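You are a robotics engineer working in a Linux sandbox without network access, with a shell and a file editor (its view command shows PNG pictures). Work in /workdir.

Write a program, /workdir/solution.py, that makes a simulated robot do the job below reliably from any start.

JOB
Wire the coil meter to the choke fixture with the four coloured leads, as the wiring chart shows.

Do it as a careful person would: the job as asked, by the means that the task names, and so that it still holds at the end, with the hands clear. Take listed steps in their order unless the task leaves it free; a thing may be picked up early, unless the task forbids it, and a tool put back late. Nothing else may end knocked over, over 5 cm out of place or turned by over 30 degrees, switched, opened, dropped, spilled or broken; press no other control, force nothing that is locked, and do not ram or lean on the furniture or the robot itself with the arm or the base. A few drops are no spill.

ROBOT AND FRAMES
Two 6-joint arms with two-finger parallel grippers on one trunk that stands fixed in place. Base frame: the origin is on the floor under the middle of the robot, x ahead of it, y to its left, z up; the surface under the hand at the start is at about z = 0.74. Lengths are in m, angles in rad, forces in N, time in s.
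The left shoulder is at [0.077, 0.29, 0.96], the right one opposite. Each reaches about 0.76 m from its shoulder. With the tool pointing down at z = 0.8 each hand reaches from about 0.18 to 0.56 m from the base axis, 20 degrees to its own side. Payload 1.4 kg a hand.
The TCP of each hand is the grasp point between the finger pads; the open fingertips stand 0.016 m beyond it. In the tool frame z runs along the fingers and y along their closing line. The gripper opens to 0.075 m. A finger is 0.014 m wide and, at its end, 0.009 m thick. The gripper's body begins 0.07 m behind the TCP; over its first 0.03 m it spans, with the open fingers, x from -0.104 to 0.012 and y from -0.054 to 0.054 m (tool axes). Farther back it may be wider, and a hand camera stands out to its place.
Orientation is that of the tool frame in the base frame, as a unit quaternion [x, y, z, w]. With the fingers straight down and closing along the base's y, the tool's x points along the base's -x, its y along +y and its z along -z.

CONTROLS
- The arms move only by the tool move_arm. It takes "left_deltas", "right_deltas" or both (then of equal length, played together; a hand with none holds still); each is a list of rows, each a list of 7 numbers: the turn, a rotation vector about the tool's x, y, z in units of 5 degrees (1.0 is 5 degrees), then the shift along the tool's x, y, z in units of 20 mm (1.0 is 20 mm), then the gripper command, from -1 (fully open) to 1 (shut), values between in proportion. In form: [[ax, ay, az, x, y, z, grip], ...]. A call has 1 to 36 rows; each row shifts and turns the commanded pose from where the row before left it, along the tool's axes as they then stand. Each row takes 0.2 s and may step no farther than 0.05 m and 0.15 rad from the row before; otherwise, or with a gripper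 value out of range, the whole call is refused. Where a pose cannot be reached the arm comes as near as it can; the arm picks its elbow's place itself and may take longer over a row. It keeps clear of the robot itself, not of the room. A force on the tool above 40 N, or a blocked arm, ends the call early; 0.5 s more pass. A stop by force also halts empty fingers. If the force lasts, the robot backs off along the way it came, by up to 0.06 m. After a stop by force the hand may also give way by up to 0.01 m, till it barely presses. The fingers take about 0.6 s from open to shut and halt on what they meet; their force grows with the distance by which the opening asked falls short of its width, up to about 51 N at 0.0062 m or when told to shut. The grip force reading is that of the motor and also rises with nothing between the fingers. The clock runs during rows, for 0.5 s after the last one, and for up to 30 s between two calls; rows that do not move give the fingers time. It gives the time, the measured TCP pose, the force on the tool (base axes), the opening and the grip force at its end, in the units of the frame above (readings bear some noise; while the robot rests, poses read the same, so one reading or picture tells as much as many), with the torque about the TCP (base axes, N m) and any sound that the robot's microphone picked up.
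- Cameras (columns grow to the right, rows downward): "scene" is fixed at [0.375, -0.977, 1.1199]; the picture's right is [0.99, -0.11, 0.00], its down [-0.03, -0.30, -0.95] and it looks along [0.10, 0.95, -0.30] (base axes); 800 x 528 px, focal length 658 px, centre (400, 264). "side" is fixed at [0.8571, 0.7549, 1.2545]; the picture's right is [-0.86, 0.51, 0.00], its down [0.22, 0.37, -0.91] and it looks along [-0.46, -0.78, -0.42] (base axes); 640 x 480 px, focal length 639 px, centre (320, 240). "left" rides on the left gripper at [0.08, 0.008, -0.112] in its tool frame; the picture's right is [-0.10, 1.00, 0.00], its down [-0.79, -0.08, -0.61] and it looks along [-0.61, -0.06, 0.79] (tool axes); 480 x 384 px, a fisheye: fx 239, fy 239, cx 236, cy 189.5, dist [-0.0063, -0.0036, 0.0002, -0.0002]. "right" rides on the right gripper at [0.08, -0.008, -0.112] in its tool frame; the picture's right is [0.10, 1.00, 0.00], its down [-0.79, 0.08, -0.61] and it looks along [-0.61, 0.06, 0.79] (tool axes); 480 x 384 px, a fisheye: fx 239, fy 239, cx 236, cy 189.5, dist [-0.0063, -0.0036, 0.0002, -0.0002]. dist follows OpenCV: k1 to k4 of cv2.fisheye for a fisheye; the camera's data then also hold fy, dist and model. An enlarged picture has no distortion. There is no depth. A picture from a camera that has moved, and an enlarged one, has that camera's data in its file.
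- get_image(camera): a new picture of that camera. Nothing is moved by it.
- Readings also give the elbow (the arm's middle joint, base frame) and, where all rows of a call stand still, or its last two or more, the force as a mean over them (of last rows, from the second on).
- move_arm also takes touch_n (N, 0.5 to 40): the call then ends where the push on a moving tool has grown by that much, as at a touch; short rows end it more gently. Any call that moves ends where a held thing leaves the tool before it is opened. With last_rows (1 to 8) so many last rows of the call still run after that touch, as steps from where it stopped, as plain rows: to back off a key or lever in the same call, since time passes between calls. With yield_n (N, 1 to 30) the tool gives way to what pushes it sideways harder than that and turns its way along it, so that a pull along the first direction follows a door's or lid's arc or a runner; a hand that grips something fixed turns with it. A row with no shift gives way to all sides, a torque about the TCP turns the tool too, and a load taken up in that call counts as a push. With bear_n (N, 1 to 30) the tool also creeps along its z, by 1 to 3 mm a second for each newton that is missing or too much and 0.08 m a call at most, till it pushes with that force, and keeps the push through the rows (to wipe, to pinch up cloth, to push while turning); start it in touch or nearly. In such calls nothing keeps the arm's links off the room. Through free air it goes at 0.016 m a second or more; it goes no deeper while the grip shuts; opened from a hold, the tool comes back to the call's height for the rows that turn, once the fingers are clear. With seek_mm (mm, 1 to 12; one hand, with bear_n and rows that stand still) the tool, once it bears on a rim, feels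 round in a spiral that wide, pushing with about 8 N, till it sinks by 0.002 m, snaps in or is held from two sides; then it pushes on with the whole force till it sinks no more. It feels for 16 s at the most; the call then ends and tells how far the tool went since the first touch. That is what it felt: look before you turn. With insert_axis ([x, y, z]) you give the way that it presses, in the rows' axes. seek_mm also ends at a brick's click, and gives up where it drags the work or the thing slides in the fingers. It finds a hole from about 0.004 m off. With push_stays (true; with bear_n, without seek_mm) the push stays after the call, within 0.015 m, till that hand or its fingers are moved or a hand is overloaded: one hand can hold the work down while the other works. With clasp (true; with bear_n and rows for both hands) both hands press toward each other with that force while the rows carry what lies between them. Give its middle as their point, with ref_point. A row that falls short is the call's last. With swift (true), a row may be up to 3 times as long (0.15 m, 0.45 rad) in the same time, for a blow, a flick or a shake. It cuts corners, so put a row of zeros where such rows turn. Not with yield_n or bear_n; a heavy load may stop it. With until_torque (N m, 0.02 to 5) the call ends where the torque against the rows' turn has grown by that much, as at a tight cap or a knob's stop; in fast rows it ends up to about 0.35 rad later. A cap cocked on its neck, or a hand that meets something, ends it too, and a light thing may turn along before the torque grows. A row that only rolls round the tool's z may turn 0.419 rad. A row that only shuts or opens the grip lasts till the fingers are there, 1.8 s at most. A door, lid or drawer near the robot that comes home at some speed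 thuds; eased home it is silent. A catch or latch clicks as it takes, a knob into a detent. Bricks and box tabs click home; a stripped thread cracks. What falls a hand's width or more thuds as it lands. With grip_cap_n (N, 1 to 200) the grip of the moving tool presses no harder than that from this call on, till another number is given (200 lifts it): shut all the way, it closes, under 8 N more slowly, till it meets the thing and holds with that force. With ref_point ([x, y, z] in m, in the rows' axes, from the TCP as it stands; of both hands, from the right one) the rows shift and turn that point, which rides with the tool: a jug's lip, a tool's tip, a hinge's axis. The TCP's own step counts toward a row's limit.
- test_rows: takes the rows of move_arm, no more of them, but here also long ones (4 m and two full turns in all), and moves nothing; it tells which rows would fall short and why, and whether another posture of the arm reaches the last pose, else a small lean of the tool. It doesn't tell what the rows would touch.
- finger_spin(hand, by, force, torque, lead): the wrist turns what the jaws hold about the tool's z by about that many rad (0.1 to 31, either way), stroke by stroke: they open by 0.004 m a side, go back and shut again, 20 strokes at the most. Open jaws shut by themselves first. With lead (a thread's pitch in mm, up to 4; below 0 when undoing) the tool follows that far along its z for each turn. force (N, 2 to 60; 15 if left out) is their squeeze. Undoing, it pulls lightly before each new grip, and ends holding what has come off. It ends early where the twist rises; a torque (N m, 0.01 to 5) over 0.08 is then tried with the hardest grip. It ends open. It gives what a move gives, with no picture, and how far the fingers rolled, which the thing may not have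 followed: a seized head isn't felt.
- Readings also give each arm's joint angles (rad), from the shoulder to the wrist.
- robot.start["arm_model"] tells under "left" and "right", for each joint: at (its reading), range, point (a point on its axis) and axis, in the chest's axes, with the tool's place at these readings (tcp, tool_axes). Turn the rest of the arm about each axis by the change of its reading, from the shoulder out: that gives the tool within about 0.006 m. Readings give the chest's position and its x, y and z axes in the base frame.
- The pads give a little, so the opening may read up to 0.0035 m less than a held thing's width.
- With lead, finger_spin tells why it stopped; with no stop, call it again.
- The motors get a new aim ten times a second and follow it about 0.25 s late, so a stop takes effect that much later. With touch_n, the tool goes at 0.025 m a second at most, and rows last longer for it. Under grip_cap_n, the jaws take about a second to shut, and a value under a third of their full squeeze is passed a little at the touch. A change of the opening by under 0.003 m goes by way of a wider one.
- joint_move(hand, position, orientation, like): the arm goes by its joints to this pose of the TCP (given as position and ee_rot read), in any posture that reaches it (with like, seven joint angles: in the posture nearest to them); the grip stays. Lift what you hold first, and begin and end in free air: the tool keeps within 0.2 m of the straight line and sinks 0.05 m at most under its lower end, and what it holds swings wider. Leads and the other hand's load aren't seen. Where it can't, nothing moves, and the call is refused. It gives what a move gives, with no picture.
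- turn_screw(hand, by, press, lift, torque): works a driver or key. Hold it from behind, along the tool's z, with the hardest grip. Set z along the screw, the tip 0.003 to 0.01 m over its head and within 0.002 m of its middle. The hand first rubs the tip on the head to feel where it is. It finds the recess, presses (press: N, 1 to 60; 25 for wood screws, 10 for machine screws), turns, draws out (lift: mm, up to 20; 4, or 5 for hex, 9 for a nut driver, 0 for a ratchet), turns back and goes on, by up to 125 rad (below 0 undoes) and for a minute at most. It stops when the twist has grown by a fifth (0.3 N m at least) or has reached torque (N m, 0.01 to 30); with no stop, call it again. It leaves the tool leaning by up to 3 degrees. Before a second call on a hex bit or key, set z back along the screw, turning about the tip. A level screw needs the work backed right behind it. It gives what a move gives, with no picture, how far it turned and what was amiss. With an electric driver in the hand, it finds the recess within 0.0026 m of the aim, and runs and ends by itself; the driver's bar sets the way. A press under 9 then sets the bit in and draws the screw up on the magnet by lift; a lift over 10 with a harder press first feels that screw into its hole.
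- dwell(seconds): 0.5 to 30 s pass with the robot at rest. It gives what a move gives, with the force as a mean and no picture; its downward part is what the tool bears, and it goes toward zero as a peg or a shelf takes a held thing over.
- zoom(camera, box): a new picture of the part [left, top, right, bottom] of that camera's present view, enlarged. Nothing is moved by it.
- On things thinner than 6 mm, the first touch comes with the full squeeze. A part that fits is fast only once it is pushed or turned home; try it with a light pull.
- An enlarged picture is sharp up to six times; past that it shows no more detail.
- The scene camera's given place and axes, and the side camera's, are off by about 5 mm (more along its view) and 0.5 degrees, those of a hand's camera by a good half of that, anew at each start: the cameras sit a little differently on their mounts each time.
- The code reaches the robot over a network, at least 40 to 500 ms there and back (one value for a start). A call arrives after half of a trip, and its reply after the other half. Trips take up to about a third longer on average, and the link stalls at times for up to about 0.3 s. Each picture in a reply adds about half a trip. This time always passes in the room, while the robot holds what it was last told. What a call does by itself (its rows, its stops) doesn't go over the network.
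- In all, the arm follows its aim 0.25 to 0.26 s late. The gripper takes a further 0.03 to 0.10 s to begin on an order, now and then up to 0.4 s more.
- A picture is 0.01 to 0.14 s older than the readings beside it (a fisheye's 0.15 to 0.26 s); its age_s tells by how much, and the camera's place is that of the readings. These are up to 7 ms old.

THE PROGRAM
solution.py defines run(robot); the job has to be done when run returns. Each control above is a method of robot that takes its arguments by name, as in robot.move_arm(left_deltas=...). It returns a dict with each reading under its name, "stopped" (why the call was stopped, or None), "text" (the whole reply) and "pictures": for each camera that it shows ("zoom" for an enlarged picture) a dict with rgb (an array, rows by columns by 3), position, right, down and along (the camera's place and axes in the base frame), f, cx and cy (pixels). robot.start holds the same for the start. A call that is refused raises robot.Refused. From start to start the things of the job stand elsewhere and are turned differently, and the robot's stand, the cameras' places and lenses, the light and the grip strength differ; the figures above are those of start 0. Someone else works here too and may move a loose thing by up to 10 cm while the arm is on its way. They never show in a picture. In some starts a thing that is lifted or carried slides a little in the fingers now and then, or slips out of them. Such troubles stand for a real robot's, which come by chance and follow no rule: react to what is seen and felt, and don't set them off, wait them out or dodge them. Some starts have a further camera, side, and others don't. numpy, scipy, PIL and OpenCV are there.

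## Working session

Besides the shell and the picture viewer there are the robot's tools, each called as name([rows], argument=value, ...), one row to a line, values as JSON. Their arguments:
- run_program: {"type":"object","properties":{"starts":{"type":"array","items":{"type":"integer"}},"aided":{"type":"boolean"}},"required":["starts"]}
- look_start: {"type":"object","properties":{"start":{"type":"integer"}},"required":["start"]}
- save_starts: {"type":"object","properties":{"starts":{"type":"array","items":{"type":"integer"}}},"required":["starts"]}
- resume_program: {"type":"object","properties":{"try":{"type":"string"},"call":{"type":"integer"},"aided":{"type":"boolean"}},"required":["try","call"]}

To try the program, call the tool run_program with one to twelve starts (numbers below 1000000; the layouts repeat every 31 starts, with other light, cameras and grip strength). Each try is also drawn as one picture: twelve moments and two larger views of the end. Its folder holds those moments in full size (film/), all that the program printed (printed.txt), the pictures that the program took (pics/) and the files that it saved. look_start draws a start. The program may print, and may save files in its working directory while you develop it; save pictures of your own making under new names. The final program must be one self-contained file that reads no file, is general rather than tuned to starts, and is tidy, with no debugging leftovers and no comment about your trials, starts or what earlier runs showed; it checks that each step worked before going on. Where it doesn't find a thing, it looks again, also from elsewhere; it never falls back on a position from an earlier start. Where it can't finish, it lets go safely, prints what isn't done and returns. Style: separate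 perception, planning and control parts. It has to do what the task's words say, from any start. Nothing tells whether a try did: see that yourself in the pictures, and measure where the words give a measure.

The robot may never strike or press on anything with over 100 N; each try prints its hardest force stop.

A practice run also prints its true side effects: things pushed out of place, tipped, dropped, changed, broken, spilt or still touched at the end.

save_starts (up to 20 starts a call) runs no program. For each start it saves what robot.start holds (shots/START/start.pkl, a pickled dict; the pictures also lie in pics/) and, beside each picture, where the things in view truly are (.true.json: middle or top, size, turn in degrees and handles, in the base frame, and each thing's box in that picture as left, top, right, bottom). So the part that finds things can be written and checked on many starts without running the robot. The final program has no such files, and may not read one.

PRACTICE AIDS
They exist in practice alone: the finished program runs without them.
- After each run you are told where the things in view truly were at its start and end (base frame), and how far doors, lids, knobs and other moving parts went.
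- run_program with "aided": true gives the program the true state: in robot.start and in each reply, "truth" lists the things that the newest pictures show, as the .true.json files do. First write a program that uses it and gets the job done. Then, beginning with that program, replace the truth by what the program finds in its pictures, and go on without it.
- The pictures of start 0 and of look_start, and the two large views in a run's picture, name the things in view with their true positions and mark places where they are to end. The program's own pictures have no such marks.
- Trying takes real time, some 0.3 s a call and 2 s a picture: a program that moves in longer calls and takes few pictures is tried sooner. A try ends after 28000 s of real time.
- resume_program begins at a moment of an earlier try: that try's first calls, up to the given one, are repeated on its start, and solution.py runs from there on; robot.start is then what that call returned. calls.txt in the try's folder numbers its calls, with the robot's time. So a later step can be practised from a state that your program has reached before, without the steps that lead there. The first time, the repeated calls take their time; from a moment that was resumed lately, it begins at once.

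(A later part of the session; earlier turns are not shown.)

```bash
cd /workdir; cat src/p20_panels.py src/p30_plugs.py
```

```text
# ======================================================================
# Perception: letters and digits
# ======================================================================

def glyph_shape(ink):
    blurred = cv2.GaussianBlur(np.asarray(ink, np.float32), (0, 0), 0.6).ravel()
    return unit(blurred - blurred.mean())


def font(*rows):
    return {name: glyph_shape([[".+#".index(c) for c in row.split()[i]] for row in rows])
            for i, name in enumerate("ABCDE12345")}


LABEL_FONT = font(
    "...##... ######.. ..+###+. #####+.. #######+ ..+##... .+####+. .+####+. ....##+. .######.",
    "..+##+.. #######. .######+ #######. #######+ +####... +######+ +######+ ...+##+. +##+++#.",
    "..####.. ##...+#+ +#+...## ##...##+ ##...... #+.##... ##+..+## +#+..### ...###+. +#+.....",
    "..#++#.. ##...+#+ ##...... ##....## ##...... ...##... .....+## .....+#+ ..##+#+. +#+.....",
    "..#+.#.. ##+++##. ##...... ##....## ##++.++. ...##... .....##+ ...+###. .+#.+#+. +######.",
    ".+#..#+. ######+. ##...... ##....## #######. ...##... ....###. ...+###. .+#.+#+. ###++###",
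    ".##++##. ##...+#+ ##...... ##....## ##+++++. ...##... ..+##+.. .....##+ ##..+#+. .....+##",
    ".######. ##....## ##....++ ##....## ##...... ...##... .+##.... .+....## ######## ......##",
    "+#+..+#+ ##....## +##...## ##...##+ ##...... ...##... +##..... ##+..+## ++++###+ ##+..+##",
    "##....## #######+ .######. #######. ######## +++####+ ######## +######+ .....#+. +######+",
    "##....## ######+. ..+###.. #####+.. ######## ######## ######## ..####+. .....#+. .+####..")
CHART_FONT = font(
    ".+####+. +#####+. .+####+. +#####+. +######+ ...+#### .+####+. .+####+. ...####. +######+",
    ".+####+. #######+ +######+ +######+ +######+ +####### +######+ +######+ ..#####. +######+",
    ".######. ###..##+ ###..### +##..### +###.... ######## ###+.### ###..### ..#####. +##.....",
    ".##+###. ###..##+ ###..### +##..### +###.... ...##### ###..### +++..### .+##+##. +#####+.",
    ".##++##. #######. ###..... +##..### +####++. ...##### ....+##+ ...+###+ .##++##. +######+",
    ".##++##. #######. ###..... +##..### +######+ ...##### ....###. ...####. .##.+##. +##..###",
    "+##+.##+ ###..##+ ###..... +##..### +###+... ...##### ..+###.. .....### +##.+##. .....###",
    "+###+##+ ###..### ###..### +##..### +###.... ...##### .+###... ###..### ###+###+ ###..###",
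    "+######+ ###..##+ ###..### +##+.### +###.... ...##### .###.... ###..### ######## ###.+###",
    "###..### #######+ +######+ +######+ +######+ ...##### ######## +######+ ....###. +######+",
    "+#+..+## +#####+. .+####+. +#####+. +######+ ...##### ######## .+####+. ....+##. .+####+.")


def read_glyph(patch, shapes, names):
    """Likeness, from -1 to 1, of the dark mark amid a light upright patch to each name."""
    dark, light = np.percentile(patch, [3, 85])
    ink = np.clip((light - patch) / max(light - dark, 1.0), 0, 1).astype(np.float32)
    count, _, stats, middles = cv2.connectedComponentsWithStats(np.uint8(ink > 0.45))
    if count < 2 or dark > 0.8 * light:
        return np.zeros(len(names))
    off_centre = np.linalg.norm(middles[1:] / patch.shape[::-1] - 0.5, axis=1)
    left, top, width, height, _ = stats[1 + np.argmax(stats[1:, 4] * np.exp(-12 * off_centre ** 2))]
    mark = cv2.resize(ink[top:top + height, left:left + width], (8, 11),
                      interpolation=cv2.INTER_AREA)
    return np.array([glyph_shape(mark) @ shapes[name] for name in names])


# ======================================================================
# Perception: the meter and the fixture
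# ======================================================================

BENCH = 0.74
SOCKET_PITCH = 0.036
LABEL_X, LABEL_HALF = -0.025, 0.009
BOX_FRONT, BOX_BACK, BOX_HALF = -0.0375, 0.1075, 0.098

# A box's frame: origin in the middle socket, x to its back, y to its left, z up.
# plate is the depth of its name plate's middle; parts are (low, high) corners of what stands on it.
BoxKind = namedtuple("BoxKind", "name sockets top plate parts")
METER = BoxKind("meter", "ABCDE", BENCH + 0.048, 0.023,
                (((0.0675, -BOX_HALF, 0), (BOX_BACK, BOX_HALF, 0.06)),))
FIXTURE = BoxKind("fixture", "12345", BENCH + 0.034, 0.016,
                  (((0.04, -0.072, 0), (0.1, 0.072, 0.03)),))
KINDS = (METER, FIXTURE)


def socket_place(index):
    return np.array([0.0, (2 - index) * SOCKET_PITCH, 0.0])


def panel_edges():
    """Edges of the labels and socket rings: points, tangents, and the way to the light side."""
    edges = []
    for index in range(5):
        socket = socket_place(index)
        for out in map(bearing, np.arange(4) * np.pi / 2):
            along = np.cross(UP, out)
            edges += [(socket + [LABEL_X, 0, 0] + LABEL_HALF * out + s * along, along, -out)
                      for s in np.linspace(-0.0065, 0.0065, 6)]
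        for radius, side, count in ((0.0085, 1, 24), (0.00525, -1, 12)):
            edges += [(socket + radius * out, np.cross(UP, out), side * out)
                      for out in map(bearing, np.arange(count) * 2 * np.pi / count)]
    return np.array(edges).transpose(1, 0, 2)


def plate_edges(kind):
    """Edges of the name plate on a box's front, in the same form."""
    middle, left = np.array([BOX_FRONT, 0, -kind.plate]), np.array([0.0, 1.0, 0.0])
    edges = [(middle + s * left + side * 0.008 * UP, left, -side * UP)
             for side in (-1, 1) for s in np.linspace(-0.05, 0.05, 20)]
    edges += [(middle + side * 0.055 * left + s * UP, UP, -side * left)
              for side in (-1, 1) for s in np.linspace(-0.005, 0.005, 6)]
    return np.array(edges).transpose(1, 0, 2)


PANEL_EDGES = panel_edges()
BOX_EDGES = {kind: np.concatenate([PANEL_EDGES, plate_edges(kind)], axis=1) for kind in KINDS}
BoxSighting = namedtuple("BoxSighting", "pose met doubt")


def edge_directions(image):
    """Unit gradients of an image, faded out where it is flat."""
    smooth = cv2.GaussianBlur(image, (0, 0), 0.8)
    slopes = np.dstack([cv2.Sobel(smooth, cv2.CV_32F, 1, 0), cv2.Sobel(smooth, cv2.CV_32F, 0, 1)])
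    return slopes / (np.linalg.norm(slopes, axis=2, keepdims=True) + 30)


def match_edges(directions, pixels, normals):
    """How well a pattern of edges fits at each place of its origin."""
    corner = np.minimum(np.floor(pixels.min(axis=0)), 0).astype(int)
    cells = np.round(pixels - corner).astype(int)
    pattern = np.zeros((*(np.maximum(cells.max(axis=0), -corner)[::-1] + 1), 2), np.float32)
    np.add.at(pattern, (cells[:, 1], cells[:, 0]), normals / len(cells))
    return sum(cv2.filter2D(directions[..., k], -1, pattern[..., k], anchor=tuple(map(int, -corner)),
                            borderType=cv2.BORDER_CONSTANT) for k in (0, 1))


def panel_guesses(view, kind):
    """Likely poses of rows of five sockets anywhere in a view from above."""
    plan = Plan(view, kind.top, 0.0016)
    directions = edge_directions(plan.of(view.green)) * plan.valid[..., None]
    points, _, rising = np.split(PANEL_EDGES, 5, axis=1)[2]
    best, trials = np.zeros(plan.valid.shape, np.float32), np.zeros((*plan.valid.shape, 2))
    for rough in np.radians(np.arange(-48, 49, 12)):
        turn = rotation(rough * UP)
        single = match_edges(directions, (points @ turn.T)[:, :2] / plan.cell,
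                             (rising @ turn.T)[:, :2])
        single = 0.1 * (single + cv2.dilate(single, np.ones((3, 3))))
        for yaw in rough + np.radians([-4.5, -1.5, 1.5, 4.5]):
            for scale in (0.88, 0.92, 0.96, 1.0, 1.04, 1.08, 1.13):
                step = bearing(yaw + np.pi / 2)[1::-1] * SOCKET_PITCH * scale / plan.cell
                score = sum(np.roll(single, np.round(k * step).astype(int), (0, 1))
                            for k in range(-2, 3))
                trials[score > best] = yaw, scale
                best = np.maximum(best, score)
    for cell in peaks(best, 0.03 / plan.cell, 0.2)[:5]:
        yaw, scale = trials[cell]
        yield Pose(view.pose.p + (plan.points[cell] - view.pose.p) / scale, rotation(yaw * UP))


def align_box(view, kind, guess, reach):
    """Shift a box's expected pose across the view, by up to reach, to where its edges are."""
    points, tangents, rising = BOX_EDGES[kind]
    pixels, normals = edge_normals(view, guess.apply(points), tangents @ guess.R.T,
                                   rising @ guess.R.T)
    shown = view.shows(pixels, -40)
    if shown.sum() < 30:
        return guess
    shrink = min(1.0, 1500 / view.scale_at(guess.p))
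    directions = edge_directions(cv2.resize(view.green, None, fx=shrink, fy=shrink,
                                            interpolation=cv2.INTER_AREA))
    middle = np.clip(np.round(pixels[shown].mean(axis=0)), 0, view.size - 1)
    rows, columns = np.indices(directions.shape[:2])
    distance = np.hypot(columns / shrink - middle[0], rows / shrink - middle[1])
    favour = 1 - 0.3 * (distance / (reach * view.scale_at(guess.p))) ** 4
    best, result = 0, guess
    for roll in np.radians([0, -1.5, 1.5, -3, 3]):
        turn = rotation(roll * UP)[:2, :2]
        for scale in (1.0, 0.97, 1.03):
            spread = (pixels[shown] - middle) @ turn.T * scale
            score = np.maximum(match_edges(directions, spread * shrink, normals[shown]), 0) * favour
            if score.max() > best:
                best = score.max()
                place = (np.array(np.unravel_index(score.argmax(), score.shape)[::-1]) + 0.5)
                rays = view.rays(spread + place / shrink - 0.5)
                swing = Rotation.align_vectors(rays, view.rays(pixels[shown]))[0].as_matrix()
                result = guess.turned(swing, view.pose.p)
                result.p = view.pose.p + (result.p - view.pose.p) / scale
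    return result


def fit_box(view, kind, guess):
    """Fit a box to the edges of a view; met counts the edge points that were found."""
    points, tangents, rising = BOX_EDGES[kind]

    def outline(pose):
        eye = pose.local(view.pose.p)
        faces = np.where(points[:, 2] < 0, eye[0] < BOX_FRONT - 0.03, eye[2] > 0.004)
        return pose.apply(points), tangents @ pose.R.T, rising @ pose.R.T, faces.astype(float)

    coarse = np.clip(0.003 * view.scale_at(guess.p), 2.5, 6)
    fit = fit_outline(view, view.green, outline, guess, [0.02] * 3 + [0.08] * 3,
                      [coarse, coarse, 0.75 * coarse, 2, 2, 1.5, 1.5], 4)
    return BoxSighting(fit.pose, int(fit.met.sum()), fit.doubt)


def labels_agree(view, kind, pose):
    """How many labels read as they should, less those that read as another one."""
    across, down = np.meshgrid(*[np.linspace(0.008, -0.008, 48)] * 2)
    label = np.stack([down + LABEL_X, across, 0 * down], axis=-1)
    votes = 0
    for index in range(5):
        pixels = view.project(pose.apply(label + socket_place(index)))
        if view.shows(pixels).all():
            likeness = read_glyph(sample(view.green, pixels), LABEL_FONT, kind.sockets)
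            if likeness.max() > 0.6:
                votes += 1 if likeness.argmax() == index else -1
    return votes


def kind_by_colour(view, pose):
    """The meter is teal and much darker than its labels; the fixture is light grey."""
    between = [socket_place(k + 0.5) + [x, 0, 0] for k in range(4) for x in (-0.025, -0.01, 0.005)]
    body = np.median(sample(view.rgb, view.project(pose.apply([between])))[0], axis=0)
    return METER if body[0] < 0.72 * body[1] else FIXTURE


def find_box(view, kind):
    """Search a whole view from above for a box; it may be out by a socket or two."""
    found = [fit_box(view, kind, guess) for guess in panel_guesses(view, kind)
             if kind_by_colour(view, guess) is kind]
    return max((seen for seen in found if seen.met > 150), key=lambda seen: seen.met, default=None)


def measure_box(view, kind, guess, reach):
    """Fit a box near its expected pose, with the labels telling which socket is which."""
    first = fit_box(view, kind, align_box(view, kind, guess, reach))
    for shift in (0, 1, -1, 2, -2):
        pose = first.pose @ Pose([0, shift * SOCKET_PITCH, 0])
        if first.met > 60 and labels_agree(view, kind, pose) >= 1:
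            return fit_box(view, kind, pose) if shift else first
    return None


# ======================================================================
# Perception: the fingers
# ======================================================================

# A finger's outline as its camera sees it: tool x, distance out from the pad, tool z.
FINGER_CORNERS = 1e-3 * np.array([[7.6, 15.95, -36.2], [5.9, 7.47, -11.35], [6.2, 2.58, 14.8],
                                  [6.2, 0, 14.8], [-6.7, 0, 14.8], [-28, 0, -15.2]])


def finger_edges(opening):
    edges = []
    for side in (-1, 1):
        corners = (FINGER_CORNERS + [0, opening / 2, 0]) * [1, side, 1]
        for k, count, out in ((0, 16, (0, side, 0)), (1, 16, (0, side, 0)), (2, 3, (0, 0, 1)),
                              (4, 16, (0, -side, 0))):
            run = corners[k + 1] - corners[k]
            edges += [(corners[k] + share * run, unit(run), out)
                      for share in np.linspace(0, 1, count + 4)[2:-2]]
    return np.array(edges).transpose(1, 0, 2)


def locate_camera(view, opening):
    """Where a hand camera truly sits, from its view of the fingers (all in the tool frame)."""
    points, tangents, rising = finger_edges(opening)
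    image = 50 * np.log(view.rgb.max(axis=2) + 15)
    _, normals = edge_normals(view, points, tangents, rising)
    ahead, sideways = unit(-view.pose.p), np.array([0.0, 1.0, 0.0])
    grid = np.stack(np.meshgrid(np.arange(-18, 19, 2), *[np.arange(-12, 13)] * 2), axis=-1)
    shifts = 1e-3 * grid.reshape(-1, 3) @ [ahead, np.cross(ahead, sideways), sideways]
    pixels = view.project(points + shifts[:, None])
    smooth = cv2.GaussianBlur(image, (0, 0), 1.5)
    contrast = sample(smooth, pixels + 2.5 * normals) - sample(smooth, pixels - 2.5 * normals)
    guess = Pose(shifts[np.clip(contrast, -20, 20).mean(axis=1).argmax()])
    fit = fit_outline(view, image,
                      lambda pose: (pose.apply(points), tangents, rising, np.ones(len(points))),
                      guess, [0.01] * 3 + [1e-5] * 3, [4, 3, 2, 1.5], 4)
    return view.pose.p - fit.pose.p if fit.met.mean() > 0.55 else None


# ======================================================================
# Perception: the plugs
# ======================================================================

# A plug's frame: origin where the pin leaves the body, z along the pin.
PLUG_RADIUS, PLUG_LENGTH, SLEEVE_LENGTH = 0.0065, 0.03, 0.01
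PIN_LENGTH = 0.014
COLOURS = ("red", "yellow", "blue", "green")


def tint(rgb, colour):
    """How strongly pixels have a lead's colour: about 50 on the lead, under 10 elsewhere."""
    r, g, b = np.moveaxis(rgb, -1, 0)
    excess = {"red": r - np.maximum(g, b) - 1.5 * np.maximum(g - b, 0),
              "yellow": np.minimum(r, g) - b - np.abs(r - g),
              "blue": b - np.maximum(r, g),
              "green": 1.3 * (g - np.maximum(r, b))}[colour]
    return (100 * np.maximum(excess, 0) / (np.maximum(np.maximum(r, g), b) + 15)).astype(np.float32)


def coloured(rgb, colour):
    """From 0 to 1: whether pixels belong to a lead of this colour."""
    return np.clip((tint(rgb, colour) - 12) / 16, 0, 1)


def lying_plug(place, pin_heading):
    """The pose of a plug on its side, with x upwards."""
    pin = bearing(pin_heading)
    return Pose(place, np.column_stack([UP, np.cross(pin, UP), pin]))


def upright_plug(socket, azimuth, gap):
    """The pose of a plug whose body is by gap over a socket, with x against the azimuth."""
    back = -bearing(azimuth)
    return Pose(socket + gap * UP, np.column_stack([back, np.cross(-UP, back), -UP]))


def middle_of(plug):
    return plug.apply([0, 0, -PLUG_LENGTH / 2])


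def tip_of(plug):
    return plug.apply([0, 0, PIN_LENGTH])


def plug_outline(eye, pose, bare):
    """A plug's silhouette as seen from the eye; its body's sides show for the length bare."""
    eye = pose.local(eye)
    distance = np.hypot(*eye[:2])
    near, side = bearing(heading(eye)), bearing(heading(eye) + np.pi / 2)
    edges = []
    for sign in (-1, 1):
        across = sign * side
        edges += [(PLUG_RADIUS * (across + near * PLUG_RADIUS / distance) - z * UP, UP, -across)
                  for z in np.arange(0.0015, bare - 0.001, 0.001)]
        edges += [(across * (0.004 - 0.0012 * share) - (PLUG_LENGTH + share * SLEEVE_LENGTH) * UP,
                   UP, -across) for share in np.linspace(0.25, 0.85, 6)]
        for z, outwards, shares in ((0, 1, np.linspace(0.42, 0.8, 6)),
                                    (-PLUG_LENGTH, -1, np.linspace(0.68, 0.78, 3))):
            half = -near if outwards * (eye[2] - z) > 0 else near
            for share in shares:
                out = share * across + np.sqrt(1 - share ** 2) * half
                edges.append((0.92 * PLUG_RADIUS * out + z * UP, np.cross(UP, out), -outwards * UP))
    points, tangents, rising = np.array(edges).transpose(1, 0, 2)
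    return pose.apply(points), tangents @ pose.R.T, rising @ pose.R.T, np.ones(len(points))


def fit_plug(view, colour, guess, spread, bare=PLUG_LENGTH):
    """Fit a plug to its colour's edges. Its size tells little, so it stays in the guess's y-z plane."""
    scale = view.scale_at(guess.p)
    wide = max(3.0, 0.0022 * scale)
    fit = fit_outline(view, tint(view.rgb, colour),
                      lambda pose: plug_outline(view.pose.p, pose, bare),
                      guess, spread, [wide, 0.7 * wide, max(0.4 * wide, 2.5), 2.5], 2.0)
    middle, normal = middle_of(fit.pose), guess.R[:, 0]
    ray = middle - view.pose.p
    return fit._replace(pose=fit.pose.shifted(ray * ((middle_of(guess) - middle) @ normal) / (ray @ normal)))


def plug_patch():
    """Points in a plug's y-z plane with weights: positive where its colour is, else negative."""
    def block(ys, zs, weight):
        y, z = (v.ravel() for v in np.meshgrid(ys, zs))
        return np.column_stack([0 * y, y, z, np.full(len(y), weight / len(y))])

    return np.vstack([
        block(np.linspace(-0.0045, 0.0045, 7), np.linspace(-0.028, -0.002, 18), 0.85),
        block([-0.001, 0, 0.001], np.linspace(-0.044, -0.032, 9), 0.15),
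        block(np.linspace(-0.005, 0.005, 7), np.linspace(0.003, 0.013, 8), -0.4),
        block([-0.0115, -0.01, 0.01, 0.0115], np.linspace(-0.028, -0.002, 14), -0.4),
        block([-0.0075, -0.006, 0.006, 0.0075], np.linspace(-0.044, -0.036, 6), -0.5)])


PLUG_PATCH = plug_patch()


def plug_likeness(view, mask, poses):
    """From 0 to 1: how well a colour mask shows a plug at each pose, seen from its x side."""
    pixels = view.project([pose.apply(PLUG_PATCH[:, :3]) for pose in poses])
    return sample(mask, pixels) @ PLUG_PATCH[:, 3]


def plug_guesses(view, colour, level):
    """Likely poses of plugs that lie on a level anywhere in a view from above."""
    plan = Plan(view, level + PLUG_RADIUS, 0.00125)
    mask = plan.of(coloured(view.rgb, colour)) * plan.valid
    thick = cv2.GaussianBlur(mask, (0, 0), 0.0035 / plan.cell)
    cells = np.argwhere(thick > 0.55)
    if not len(cells):
        return []
    cells = cells[::1 + len(cells) // 4000]
    headings = np.radians(np.arange(0, 360, 7.5))
    scores = []
    for pin in headings:
        offsets = lying_plug(bearing(pin) * PLUG_LENGTH / 2, pin).apply(PLUG_PATCH[:, :3])
        scores.append(sample(mask, cells[:, None, ::-1] + offsets[:, :2] / plan.cell)
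                      @ PLUG_PATCH[:, 3])
    best, pins = np.zeros(mask.shape), np.zeros(mask.shape)
    best[tuple(cells.T)] = np.max(scores, axis=0)
    pins[tuple(cells.T)] = headings[np.argmax(scores, axis=0)]
    return [(best[cell], lying_plug(plan.points[cell] + bearing(pins[cell]) * PLUG_LENGTH / 2,
                                    pins[cell]))
            for cell in peaks(best, 0.007 / plan.cell, 0.5)[:6]]


def track_plug(view, colour, expected, reach):
    """A lying plug within reach of where it is expected, measured closely; or None."""
    def unlikeness(guess):
        distance, angle = expected.gap(guess[1])
        return distance / reach + 0.15 * angle - guess[0]

    guesses = [guess for guess in plug_guesses(view, colour, expected.p[2] - PLUG_RADIUS)
               if np.linalg.norm(middle_of(guess[1]) - middle_of(expected)) < reach]
    for _, guess in sorted(guesses, key=unlikeness)[:2]:
        fit = fit_plug(view, colour, guess, [0.006, 0.003, 0.004, 0.12, 0.03, 1e-4])
        note("track", colour, fit.met.mean(), (fit.pose.p - expected.p) * 1e3, fit.pose.p, heading(fit.pose.R[:, 2]) * 57.3, fit.pose.R[2, 2] * 57.3)  # DEV
        if fit.met.mean() > 0.55:
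            return lying_plug([*fit.pose.p[:2], expected.p[2]], heading(fit.pose.R[:, 2]))
    return None


def standing_gap(view, colour, socket):
    """How far the body of the plug in a socket is above the panel; None if there is none."""
    azimuth = heading(socket - view.pose.p)
    poses = [upright_plug(socket, azimuth, gap) for gap in np.arange(-0.002, 0.0141, 0.001)]
    likeness = plug_likeness(view, coloured(view.rgb, colour), poses)
    if likeness.max() < 0.45:
        return None
    fit = fit_plug(view, colour, poses[likeness.argmax()], [0.004, 0.0015, 0.004, 0.03, 0.01, 1e-4])
    note("gap", colour, likeness.max(), likeness.argmax() - 2, fit.met.mean(), (fit.pose.p - socket) * 1e3)  # DEV
    return fit.pose.p[2] - socket[2] if fit.met.mean() > 0.4 else None


def find_held_plug(view, colour, guess):
    """The plug between the fingers, which may have slid or swung there; None if it is gone."""
    middle = guess.apply([0, 0, -0.012])
    poses = [guess.turned(rotation(swing * guess.R[:, 1]), middle) @ Pose([0, aside, slide])
             for swing in np.radians([0, -15, 15, -30, 30, -45, 45])
             for slide in np.arange(-0.016, 0.0161, 0.001) for aside in (0, -0.001, 0.001)]
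    cost = np.array([0.1 * guess.gap(pose)[1] + 2 * guess.gap(pose)[0] for pose in poses])
    likeness = plug_likeness(view, coloured(view.rgb, colour), poses) - cost
    if likeness.max() < 0.45:
        return None
    pose = poses[likeness.argmax()]
    moved = guess.gap(pose)[0] > 0.0025 or guess.gap(pose)[1] > 0.1
    eye, tip = pose.local([view.pose.p, FINGER_CORNERS[3]])
    bare = -(eye + (tip - eye) * eye[0] / (eye[0] - tip[0]))[2] - 0.0005
    spread = [0.004, 0.002, 0.004, 0.03, 0.2 if moved else 0.04, 1e-4]
    fit = fit_plug(view, colour, pose, spread, min(bare, PLUG_LENGTH))
    note("held", likeness.max(), moved, fit.met.mean(), guess.local(fit.pose.p) * 1e3, rotation_vector(guess.R.T @ fit.pose.R) * 57.3)  # DEV
    return fit.pose if fit.met.mean() > 0.4 else None
```

```bash
cd /workdir; cat src/p45_estimate.py src/p50_room.py src/p55_grips.py src/p60_hand.py
```

```text
# ======================================================================
# Perception: where the hands and the boxes truly are
# ======================================================================

class Estimate:
    """A Kalman filter for the offset in each joint's reading and for the place of each box.

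    The boxes stand level and at known heights, so every sighting of one also tells how the
    hand that saw it is truly placed.
    """

    SLOTS = {"left": np.arange(0, 6), "right": np.arange(6, 12),
             METER: np.arange(12, 15), FIXTURE: np.arange(15, 18)}

    def __init__(self):
        self.state, self.doubt, self.found = np.zeros(18), np.eye(18), set()

    def add_arm(self, side, chain, reading):
        shift = chain.jacobian(reading, chain.pose(reading).p)[:3]
        self.doubt[np.ix_(*[self.SLOTS[side]] * 2)] = np.linalg.inv(
            np.eye(6) / 0.05 ** 2 + shift.T @ shift / 0.008 ** 2)

    def offsets(self, side):
        return self.state[self.SLOTS[side]]

    def box(self, kind):
        x, y, yaw = self.state[self.SLOTS[kind]]
        return Pose([x, y, kind.top], rotation(yaw * UP))

    def observe(self, side, chain, reading, kind, sighting):
        """Take in a sighting, given in the tool frame; False if it cannot be true."""
        arm, box = self.SLOTS[side], self.SLOTS[kind]
        for moved in (False, True)[kind not in self.found:]:
            prior, doubt = self.state.copy(), self.doubt.copy()
            doubt[arm, arm] += 0.001 ** 2
            doubt[box, box] += np.array([0.0004, 0.0004, 0.003]) ** 2
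            if moved:
                seen = chain.pose(reading + prior[arm]) @ sighting.pose
                prior[box] = *seen.p[:2], heading(seen.R[:, 0])
                doubt[box], doubt[:, box] = 0, 0
                doubt[box, box] = 1
            state = prior
            for _ in range(3):
                seen = chain.pose(reading + state[arm]) @ sighting.pose
                x, y, yaw = state[box]
                miss = np.r_[[x, y, kind.top] - seen.p, rotation_vector(rotation(yaw * UP) @ seen.R.T)]
                slopes = np.zeros((6, 18))
                slopes[:, arm] = chain.jacobian(reading + state[arm], seen.p)
                slopes[[0, 1, 5], box] = -1
                axes = np.kron(np.eye(2), seen.R)
                noise = (9 * axes @ sighting.doubt @ axes.T + np.diag([0.0007] * 3 + [0.004] * 3) ** 2
                         + 0.002 ** 2 * slopes[:, arm] @ slopes[:, arm].T)
                surprise = miss + slopes @ (state - prior)
                weight = np.linalg.inv(slopes @ doubt @ slopes.T + noise)
                gain = doubt @ slopes.T @ weight
                state = prior + gain @ surprise
            note("observe", side, kind.name, moved, sighting.met, miss * 1e3, surprise @ weight @ surprise, state[arm] * 57.3, state[box])  # DEV
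            if surprise @ weight @ surprise < 35:
                self.state, self.doubt = state, doubt - gain @ slopes @ doubt
                self.found.add(kind)
                return True
        return False


# ======================================================================
# Planning: room for the hands
# ======================================================================

FINGERTIP, FINGER_HALF = 0.0148, 0.0065
Block = namedtuple("Block", "pose low high")


def tool_axes(azimuth, tilt):
    """Fingers down and leaning by tilt towards the azimuth, with the camera behind them."""
    return rotation(azimuth * UP) @ rotation([0, -tilt, 0]) @ np.diag([-1.0, 1.0, -1.0])


def hand_shape(opening):
    """Balls that fill out a hand: x, y, z in the tool frame, and radius."""
    balls = []
    for z in np.linspace(FINGERTIP, -0.054, 9):
        half = np.interp(z, [-0.036, -0.011, FINGERTIP], [0.008, 0.0038, 0.0013])
        rear = np.interp(z, [-0.054, -0.015, FINGERTIP], [-0.095, -0.028, -FINGER_HALF])
        balls += [(x, side * (opening / 2 + half), z, half) for side in (-1, 1)
                  for x in np.linspace(rear + 2 * half, FINGER_HALF, 2 + int(-rear / 0.012))]
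    balls += [(x, y, -0.085, 0.022) for x in np.linspace(-0.09, 0, 4)
              for y in np.linspace(-0.04, 0.04, 4)]
    balls += [(-0.044, 0, z, 0.04) for z in (-0.12, -0.15, -0.18)]
    balls += [(x, 0, -0.134, 0.016) for x in (0.02, 0.045, 0.07)] + [(0.096, 0, -0.131, 0.024)]
    return np.array(balls)


class Room:
    """What the hands have to keep clear of: trunk, bench, boxes, plugs and the bench's back."""

    TRUNK = Block(Pose(np.zeros(3)), (-1, -0.42, 0), (0.14, 0.42, 0.89))
    TABLE = Block(Pose(np.zeros(3)), (-1, -2, 0), (2, 2, BENCH - 0.006))
    UNEXPLORED = Block(Pose(np.zeros(3)), (0.3, -2, 0), (2, 2, BENCH + 0.11))

    def __init__(self, boxes, standing=(), lying=()):
        self.boxes = [Block(pose, low, high) for kind, pose in boxes.items() for low, high in
                      (((BOX_FRONT, -BOX_HALF, BENCH - kind.top), (BOX_BACK, BOX_HALF, 0)),
                       *kind.parts)]
        back = boxes[METER].p[0] + BOX_BACK + 0.025 if METER in boxes else 0.55
        self.back = Block(Pose([back, 0, BENCH], rotation([0, 0.45, 0])), (0, -2, -1), (1, 2, 1))
        r = PLUG_RADIUS
        self.standing = [Block(pose, (-r, -r, -PLUG_LENGTH - 0.015), (r, r, 0)) for pose in standing]
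        self.lying = [Block(pose, (-r, -r, -PLUG_LENGTH), (r, r, 0)) for pose in lying]
        self.blocks = [self.TRUNK, self.TABLE, self.back, *self.boxes, *self.standing]
        if len(boxes) < len(KINDS):
            self.blocks.append(self.UNEXPLORED)

    @staticmethod
    def distances(points, blocks):
        """From each point to the nearest block; negative inside one."""
        nearest = np.full(len(points), np.inf)
        for pose, low, high in blocks:
            local = pose.local(points)
            out = np.maximum(low - local, local - high)
            nearest = np.minimum(nearest, np.linalg.norm(np.maximum(out, 0), axis=1)
                                 + np.minimum(out.max(axis=1), 0))
        return nearest

    def clearance(self, tool, opening, blocks=None):
        """How far a hand is from touching anything."""
        balls = hand_shape(round(opening, 3))
        return float(np.min(self.distances(tool.apply(balls[:, :3]), blocks or self.blocks)
                            - balls[:, 3]))

    def in_sight(self, eye, point):
        line = np.linspace(point, eye, 80)
        return self.distances(line, [self.TRUNK, self.back, *self.boxes, *self.standing]).min() > 0


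class Arm:
    """An arm as the planner sees it, in true joint angles."""

    ELBOW = (0.5, 2.95)

    def __init__(self, side, chain, estimate):
        self.side, self.chain, self.estimate = side, chain, estimate

    @property
    def offsets(self):
        return self.estimate.offsets(self.side)

    def limits(self, margin):
        low = self.chain.limits[:, 0] + np.maximum(self.offsets, 0)
        high = self.chain.limits[:, 1] + np.minimum(self.offsets, 0)
        low[2], high[2] = self.ELBOW
        return low + margin, high - margin

    def nearest(self, pose, margin=0.03):
        return np.clip(self.chain.angles(pose), *self.limits(margin))

    def reaches(self, pose, margin=0.05):
        q, (low, high) = self.chain.angles(pose), self.limits(margin)
        return bool(np.all((low <= q) & (q <= high)))

    def outward(self, point):
        """The heading from the shoulder to a point."""
        return heading(point - self.chain.points[0])

    def line(self, start, goal):
        """Joint angles along the straight way between two poses."""
        distance, angle = start.gap(goal)
        count = 1 + int(max(distance / 0.03, angle / 0.12))
        return [self.nearest(start.towards(goal, (k + 1) / count)) for k in range(count)]

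    def raised(self, pose, opening, floor):
        """Joint angles above a pose with all of the hand over a floor, and leaning less."""
        balls = hand_shape(round(opening, 3))
        lean, q = pose.R[:, 2], self.nearest(pose)
        tilt = angle_between(lean, -UP)
        eased = pose.turned(rotation(unit(np.cross(lean, -UP)) * max(tilt - 0.6, 0)), pose.p)
        for _ in range(4):
            short = floor - np.min(self.chain.pose(q).apply(balls[:, :3])[:, 2] - balls[:, 3])
            if short > 0.004:
                eased = eased.shifted(short * UP)
                q = self.nearest(eased)
        return q

    def route(self, room, start, goal, opening, lowest):
        """Joint angles that lead over everything, and at least as high as lowest, to the goal."""
        best, widest = None, -np.inf
        for floor in np.arange(lowest, BENCH + 0.24, 0.03):
            up, down = (self.raised(pose, opening, floor) for pose in (start, goal))
            count = 2 + int(np.abs(down - up).max() / 0.08)
            margin = min(room.clearance(self.chain.pose(q), opening)
                         for q in np.linspace(up, down, count))
            if margin > widest:
                best, widest = (up, down), margin
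            if margin > 0.03:
                break
        up, down = best
        return [*self.line(start, self.chain.pose(up)), down, *self.line(self.chain.pose(down), goal)]

    def viewpoint(self, room, target, distance, tilts=(10, 20, 30, 0, 40), swing=0.0):
        """A pose from which the hand's camera sees a target clear of the fingers."""
        sight, camera = unit(np.array([-0.3, 0, 0.95])), np.array([0.08, 0, -0.112])
        for back in (0, -0.04, 0.04, 0.08):
            for tilt in np.radians(tilts):
                for share in (0.5, 0, 1):
                    axes = tool_axes(share * self.outward(target) + swing, tilt)
                    pose = Pose(target - axes @ (camera + (distance + back) * sight), axes)
                    if self.reaches(pose) and room.clearance(pose, 0.075) > 0.03:
                        return pose
        return None


# ======================================================================
# Planning: taking, turning over and plugging in
# ======================================================================
# A lying plug is taken with the fingers leaning towards its pin, so that a quarter turn of the
# wrist stands it upright. That grip pushes it in until it stands by itself; a steeper grip then
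# presses it home. A plug that cannot be taken that way is first laid down where it can.

TAKING_TILT = np.radians(-32)
GRIP_PLACE, TIP_MARGIN = 0.014, 0.0013
FIRST_STOP, SEATED_GAP = 0.004, 0.0018
STAND_FORCE, HOME_FORCE = 5.5, 18.0
PASSING_OPENING = 0.026
JOINT_STIFFNESS = np.array([80.0, 80.0, 80.0, 10.0, 10.0, 10.0])

Grip = namedtuple("Grip", "tilt reversed")
PLUGGING_GRIP = Grip(TAKING_TILT, False)
MOVING_GRIPS = [Grip(np.radians(tilt), reverse) for reverse in (False, True)
                for tilt in (0, 12, -12, 24, 34)]
Pick = namedtuple("Pick", "arm plug grip spot")


def grip_pose(plug, grip, lift=0.0):
    """The tool's pose on a lying plug, with the fingertips by lift above what it lies on."""
    axes = tool_axes(heading(plug.R[:, 2]) + (0 if grip.reversed else np.pi), grip.tilt)
    height = lift + TIP_MARGIN + FINGER_HALF * abs(np.sin(grip.tilt))
    tip = plug.apply([0, 0, -GRIP_PLACE]) + (height - PLUG_RADIUS) * UP
    return Pose(tip - FINGERTIP * axes[:, 2], axes)


def loaded(arm, q, point, force):
    """How much farther the soft joints have to be sent to push with a force at a point."""
    return arm.chain.jacobian(q, point)[:3].T @ force / JOINT_STIFFNESS


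def can_press(arm, room, tool, socket, force):
    """Whether the arm reaches a pose, and the farther pose that makes it push, with room to spare."""
    if not arm.reaches(tool) or room.clearance(tool, PASSING_OPENING) < 0.002:
        return False
    q = arm.chain.angles(tool)
    farther = arm.chain.pose(q + loaded(arm, q, socket, -force * UP))
    return arm.reaches(farther, 0.02) and room.clearance(farther, 0.013, [Room.TRUNK]) > 0.008


def homing_pose(arm, room, socket, azimuth):
    """The steepest grip on a standing plug that can press it home."""
    for tilt in np.radians([20, 26, 32, 38, 44]):
        axes = tool_axes(azimuth, tilt)
        tool = Pose(socket + (FIRST_STOP + GRIP_PLACE) * UP - FINGERTIP * axes[:, 2], axes)
        if can_press(arm, room, tool, socket, HOME_FORCE):
            return tool
    return None


def plugging_azimuth(arm, room, box, socket, held=None):
    """The direction from which an arm best brings a plug to a socket; None if it cannot."""
    lying = lying_plug(np.zeros(3), np.pi)
    held = held or grip_pose(lying, PLUGGING_GRIP).inverse() @ lying
    square, outward = heading(box.R[:, 0]), arm.outward(socket)
    for azimuth in sorted(square + np.radians(np.arange(-50, 51, 5)),
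                          key=lambda a: (a - square) ** 2 + 0.6 * (a - outward) ** 2):
        tool = upright_plug(socket, azimuth, FIRST_STOP) @ held.inverse()
        if (can_press(arm, room, tool, socket, STAND_FORCE)
                and arm.reaches(tool.shifted(0.04 * UP)) and homing_pose(arm, room, socket, azimuth)):
            return azimuth
    return None


def can_take(arm, room, plug, grip, slack=0.0):
    tool = grip_pose(plug, grip, 0.004)
    return (all(arm.reaches(tool.shifted(up * UP), 0.03 + 5 * slack) for up in (0, 0.02))
            and room.clearance(tool, 0.03, [room.TRUNK, room.back, *room.boxes, *room.standing])
            > 0.003 + slack)


def laying_spots(room, plug, socket, mate, bench):
    """Free places on the bench for a plug, those that call for the least change first."""
    others = [block for block in room.lying if block.pose is not plug]
    spots = []
    for x, y in itertools.product(np.arange(bench.front + 0.035, 0.46, 0.015),
                                  np.arange(bench.right, bench.left, 0.03)):
        place = np.array([x, y, BENCH + PLUG_RADIUS])
        if mate is None or np.linalg.norm(place - mate) < 0.36:
            cost = np.linalg.norm(place - plug.p) + 0.4 * np.linalg.norm(place - socket)
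            spots += [(cost + 0.05 * abs(turn) + 0.07 * abs(wrap(np.pi + turn - heading(plug.R[:, 2]))),
                       place, turn) for turn in np.radians(np.arange(-75, 76, 15))]
    for _, place, turn in sorted(spots, key=lambda spot: spot[0]):
        spot = lying_plug(place, np.pi + turn)
        if room.distances(spot.apply([[0, 0, 0.01], [0, 0, -0.03]]), others + room.boxes).min() > 0.03:
            yield spot


def plan_pick(arms, room, plugs, box, socket, mate, bench):
    """Which arm takes which plug and how, and where it lays the plug if it cannot plug it in."""
    pluggers = [arm for arm in arms if plugging_azimuth(arm, room, box, socket) is not None]
    plugs = sorted(plugs, key=lambda plug: np.linalg.norm(plug.p - socket))
    for plug, arm in itertools.product(plugs, pluggers):
        if plug.p[2] < BENCH + 0.02 and can_take(arm, room, plug, PLUGGING_GRIP, 0.002):
            return Pick(arm, plug, PLUGGING_GRIP, None)
    for plug in plugs:
        holds = [(arm, grip) for grip in MOVING_GRIPS for arm in arms if can_take(arm, room, plug, grip, 0.002)]
        for spot in laying_spots(room, plug, socket, mate, bench) if holds and pluggers else ():
            if any(can_take(arm, room, spot, PLUGGING_GRIP, 0.015) for arm in pluggers):
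                for arm, grip in holds:
                    if can_take(arm, room, spot, grip, 0.005):
                        return Pick(arm, plug, grip, spot)
    return None


def centred(held):
    """A plug's pose in the hand once the closing fingers have squared it up between them."""
    pin = unit(held.R[:, 2] * [1, 0, 1])
    return held.turned(turn_onto(held.R[:, 2], pin), middle_of(held)).shifted([0, -middle_of(held)[1], 0])


def loose_plugs(view, colour, room, least):
    """Rough poses of the plugs that a wide view shows on the bench, best first."""
    return [plug for likeness, plug in plug_guesses(view, colour, BENCH)
            if likeness > least and room.in_sight(view.pose.p, middle_of(plug))]


# ======================================================================
# Control: one hand
# ======================================================================

class Hand(Arm):
    """An arm with its gripper and camera; it makes up for the sag and friction of its joints."""

    PLAY = 1e-3 * np.array([2, 3, 3, 4, 3, 3])
    WIDE = 0.075

    def __init__(self, robot, side, estimate):
        start = robot.start
        chest = Pose(start["chest position"], nearest_rotation(np.transpose(start["chest axes"])))
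        super().__init__(side, Chain(start["arm_model"][side], chest), estimate)
        self.robot = robot
        self.read(start)
        estimate.add_arm(side, self.chain, self.reading)
        self.aim, self.sag, self.sense = self.reading, np.zeros(6), np.zeros(6)
        self.opening = self.WIDE
        self.lens = View(start["pictures"][side])
        self.mount = self.pose.inverse() @ self.lens.pose

    def read(self, reply):
        axes = Rotation.from_quat(reply[self.side + "_ee_rot"]).as_matrix()
        self.reading = self.chain.angles(Pose(reply[self.side + "_position"], axes))
        self.width = reply[self.side + "_grip_width"]
        self.force = np.array(reply[self.side + "_force"])

    @property
    def angles(self):
        return self.reading + self.offsets

    @property
    def pose(self):
        return self.chain.pose(self.angles)

    @property
    def holds_plug(self):
        return self.opening == 0 and 1.3 * PLUG_RADIUS < self.width < 2.1 * PLUG_RADIUS

    def look(self, point=None, span=None):
        """A picture from this hand, or an enlarged one of the span around a point."""
        self.lens.pose = self.pose @ self.mount
        if point is None:
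            picture = self.robot.get_image(camera=self.side)["pictures"][self.side]
        else:
            picture = enlarged(self.robot, self.side, self.lens, self.lens.project(point),
                               span * self.lens.scale_at(point))
        view = View(picture)
        view.pose = self.lens.pose
        record(self, view)  # DEV
        return view

    def in_tool_frame(self, view):
        view = copy.copy(view)
        view.pose = self.mount
        return view

    def rows(self, aims, pace):
        """Rows that lead the commanded pose through these joint angles, easing in and out."""
        way = [self.aim]
        for aim in aims:
            way += list(np.linspace(way[-1], aim, 2 + int(np.abs(aim - way[-1]).max() / 0.1))[1:])
        poses = [self.chain.pose(q) for q in way]
        effort = np.cumsum([0] + [max(np.divide(a.gap(b), (0.04, 0.12))) / pace + 1e-6
                                  for a, b in itertools.pairwise(poses)])
        steps = np.array([0.35])
        while steps.sum() < effort[-1]:
            ramp = 0.35 * np.arange(1, len(steps) + 2)
            steps = np.minimum(np.minimum(ramp, ramp[::-1]), 1)
        marks = np.cumsum(steps) / steps.sum() * effort[-1]
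        stations = np.transpose([np.interp(marks, effort, joint) for joint in np.transpose(way)])
        poses = [poses[0]] + [self.chain.pose(q) for q in stations]
        return [self.row(a.inverse() @ b) for a, b in itertools.pairwise(poses)]

    def row(self, step=Pose(np.zeros(3))):
        return [*map(float, np.degrees(rotation_vector(step.R)) / 5), *map(float, step.p / 0.02),
                float(1 - 2 * self.opening / self.WIDE)]

    def play(self, rows):
        """Play rows; False if they were cut short, which also resets the commanded pose."""
        for first in range(0, len(rows), 36):
            reply = self.robot.move_arm(**{self.side + "_deltas": rows[first:first + 36]})
            self.read(reply)
            note("play", self.side, len(rows), self.pose.p, "lag", (self.aim - self.reading) * 1e3, "F", reply[self.side + "_force"], "w", self.width, odd(reply))  # DEV
            if reply["stopped"] or "out of reach" in reply["text"]:
                self.aim = self.reading + self.sag
                return False
        return True

    def aims(self, path):
        """What to command for a path of true joint angles."""
        aims = []
        for before, q in itertools.pairwise([self.angles, *path]):
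            self.sense = np.where(np.abs(q - before) > 0.0012, np.sign(q - before), self.sense)
            aims.append(q - self.offsets + self.sag + self.PLAY * self.sense)
        return aims

    def send(self, *legs, pace=1.0):
        """Play lists of commanded joint angles, with a short rest after each."""
        rows = []
        for leg in legs:
            leg = np.clip(leg, self.chain.limits[:, 0] + 0.005, self.chain.limits[:, 1] - 0.005)
            rows += self.rows(leg, pace) + [self.row()]
            self.aim = leg[-1]
        return self.play(rows)

    def follow(self, path, pace=1.0):
        """Move through free air, and learn from it how far the joints sag here."""
        arrived = self.send(self.aims(path), pace=pace)
        self.sag = np.clip(self.aim - self.reading - self.PLAY * self.sense, -0.08, 0.08)
        return arrived

    def glide(self, *goals, pace=0.6):
        """Move in straight lines through some poses."""
        return self.follow([q for a, b in itertools.pairwise([self.pose, *goals])
                            for q in self.line(a, b)], pace)

    def touch_down(self, goal):
        """Lower the hand a little past a pose, and on until it rests lightly on something."""
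        for depth in (0.002, 0.006, 0.01):
            self.send(self.aims(self.line(self.pose, goal.shifted(-depth * UP))), pace=0.3)
            if self.pose.p[2] > goal.p[2] - depth + 0.001 and self.force[2] > 1.5:
                return True
        return False

    def press(self, point, stages, rest):
        """Push a point down in stages of (depth, force), then ease off at the depth rest."""
        poses = [self.pose.shifted(-depth * UP) for depth, _ in stages]
        path = [self.nearest(pose, 0) for pose in poses]
        pushing = [aim + loaded(self, q, point - depth * UP, -force * UP)
                   for aim, q, (depth, force) in zip(self.aims(path), path, stages)]
        eased = self.aims([self.nearest(self.pose.shifted(-rest * UP), 0)])
        return self.send(pushing, pushing[-1:], eased, pace=0.25)

    def set_opening(self, opening):
        self.opening = opening
        self.play([self.row()])


def enlarged(robot, camera, lens, middle, size):
    """The picture of a square of a camera's view, kept within that view."""
    size = int(np.clip(size, 80, min(lens.size) - 2))
    left, top = (int(v) for v in np.clip(middle - size / 2, 0, lens.size - size))
    return robot.zoom(camera=camera, box=[left, top, left + size, top + size])["pictures"]["zoom"]
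```

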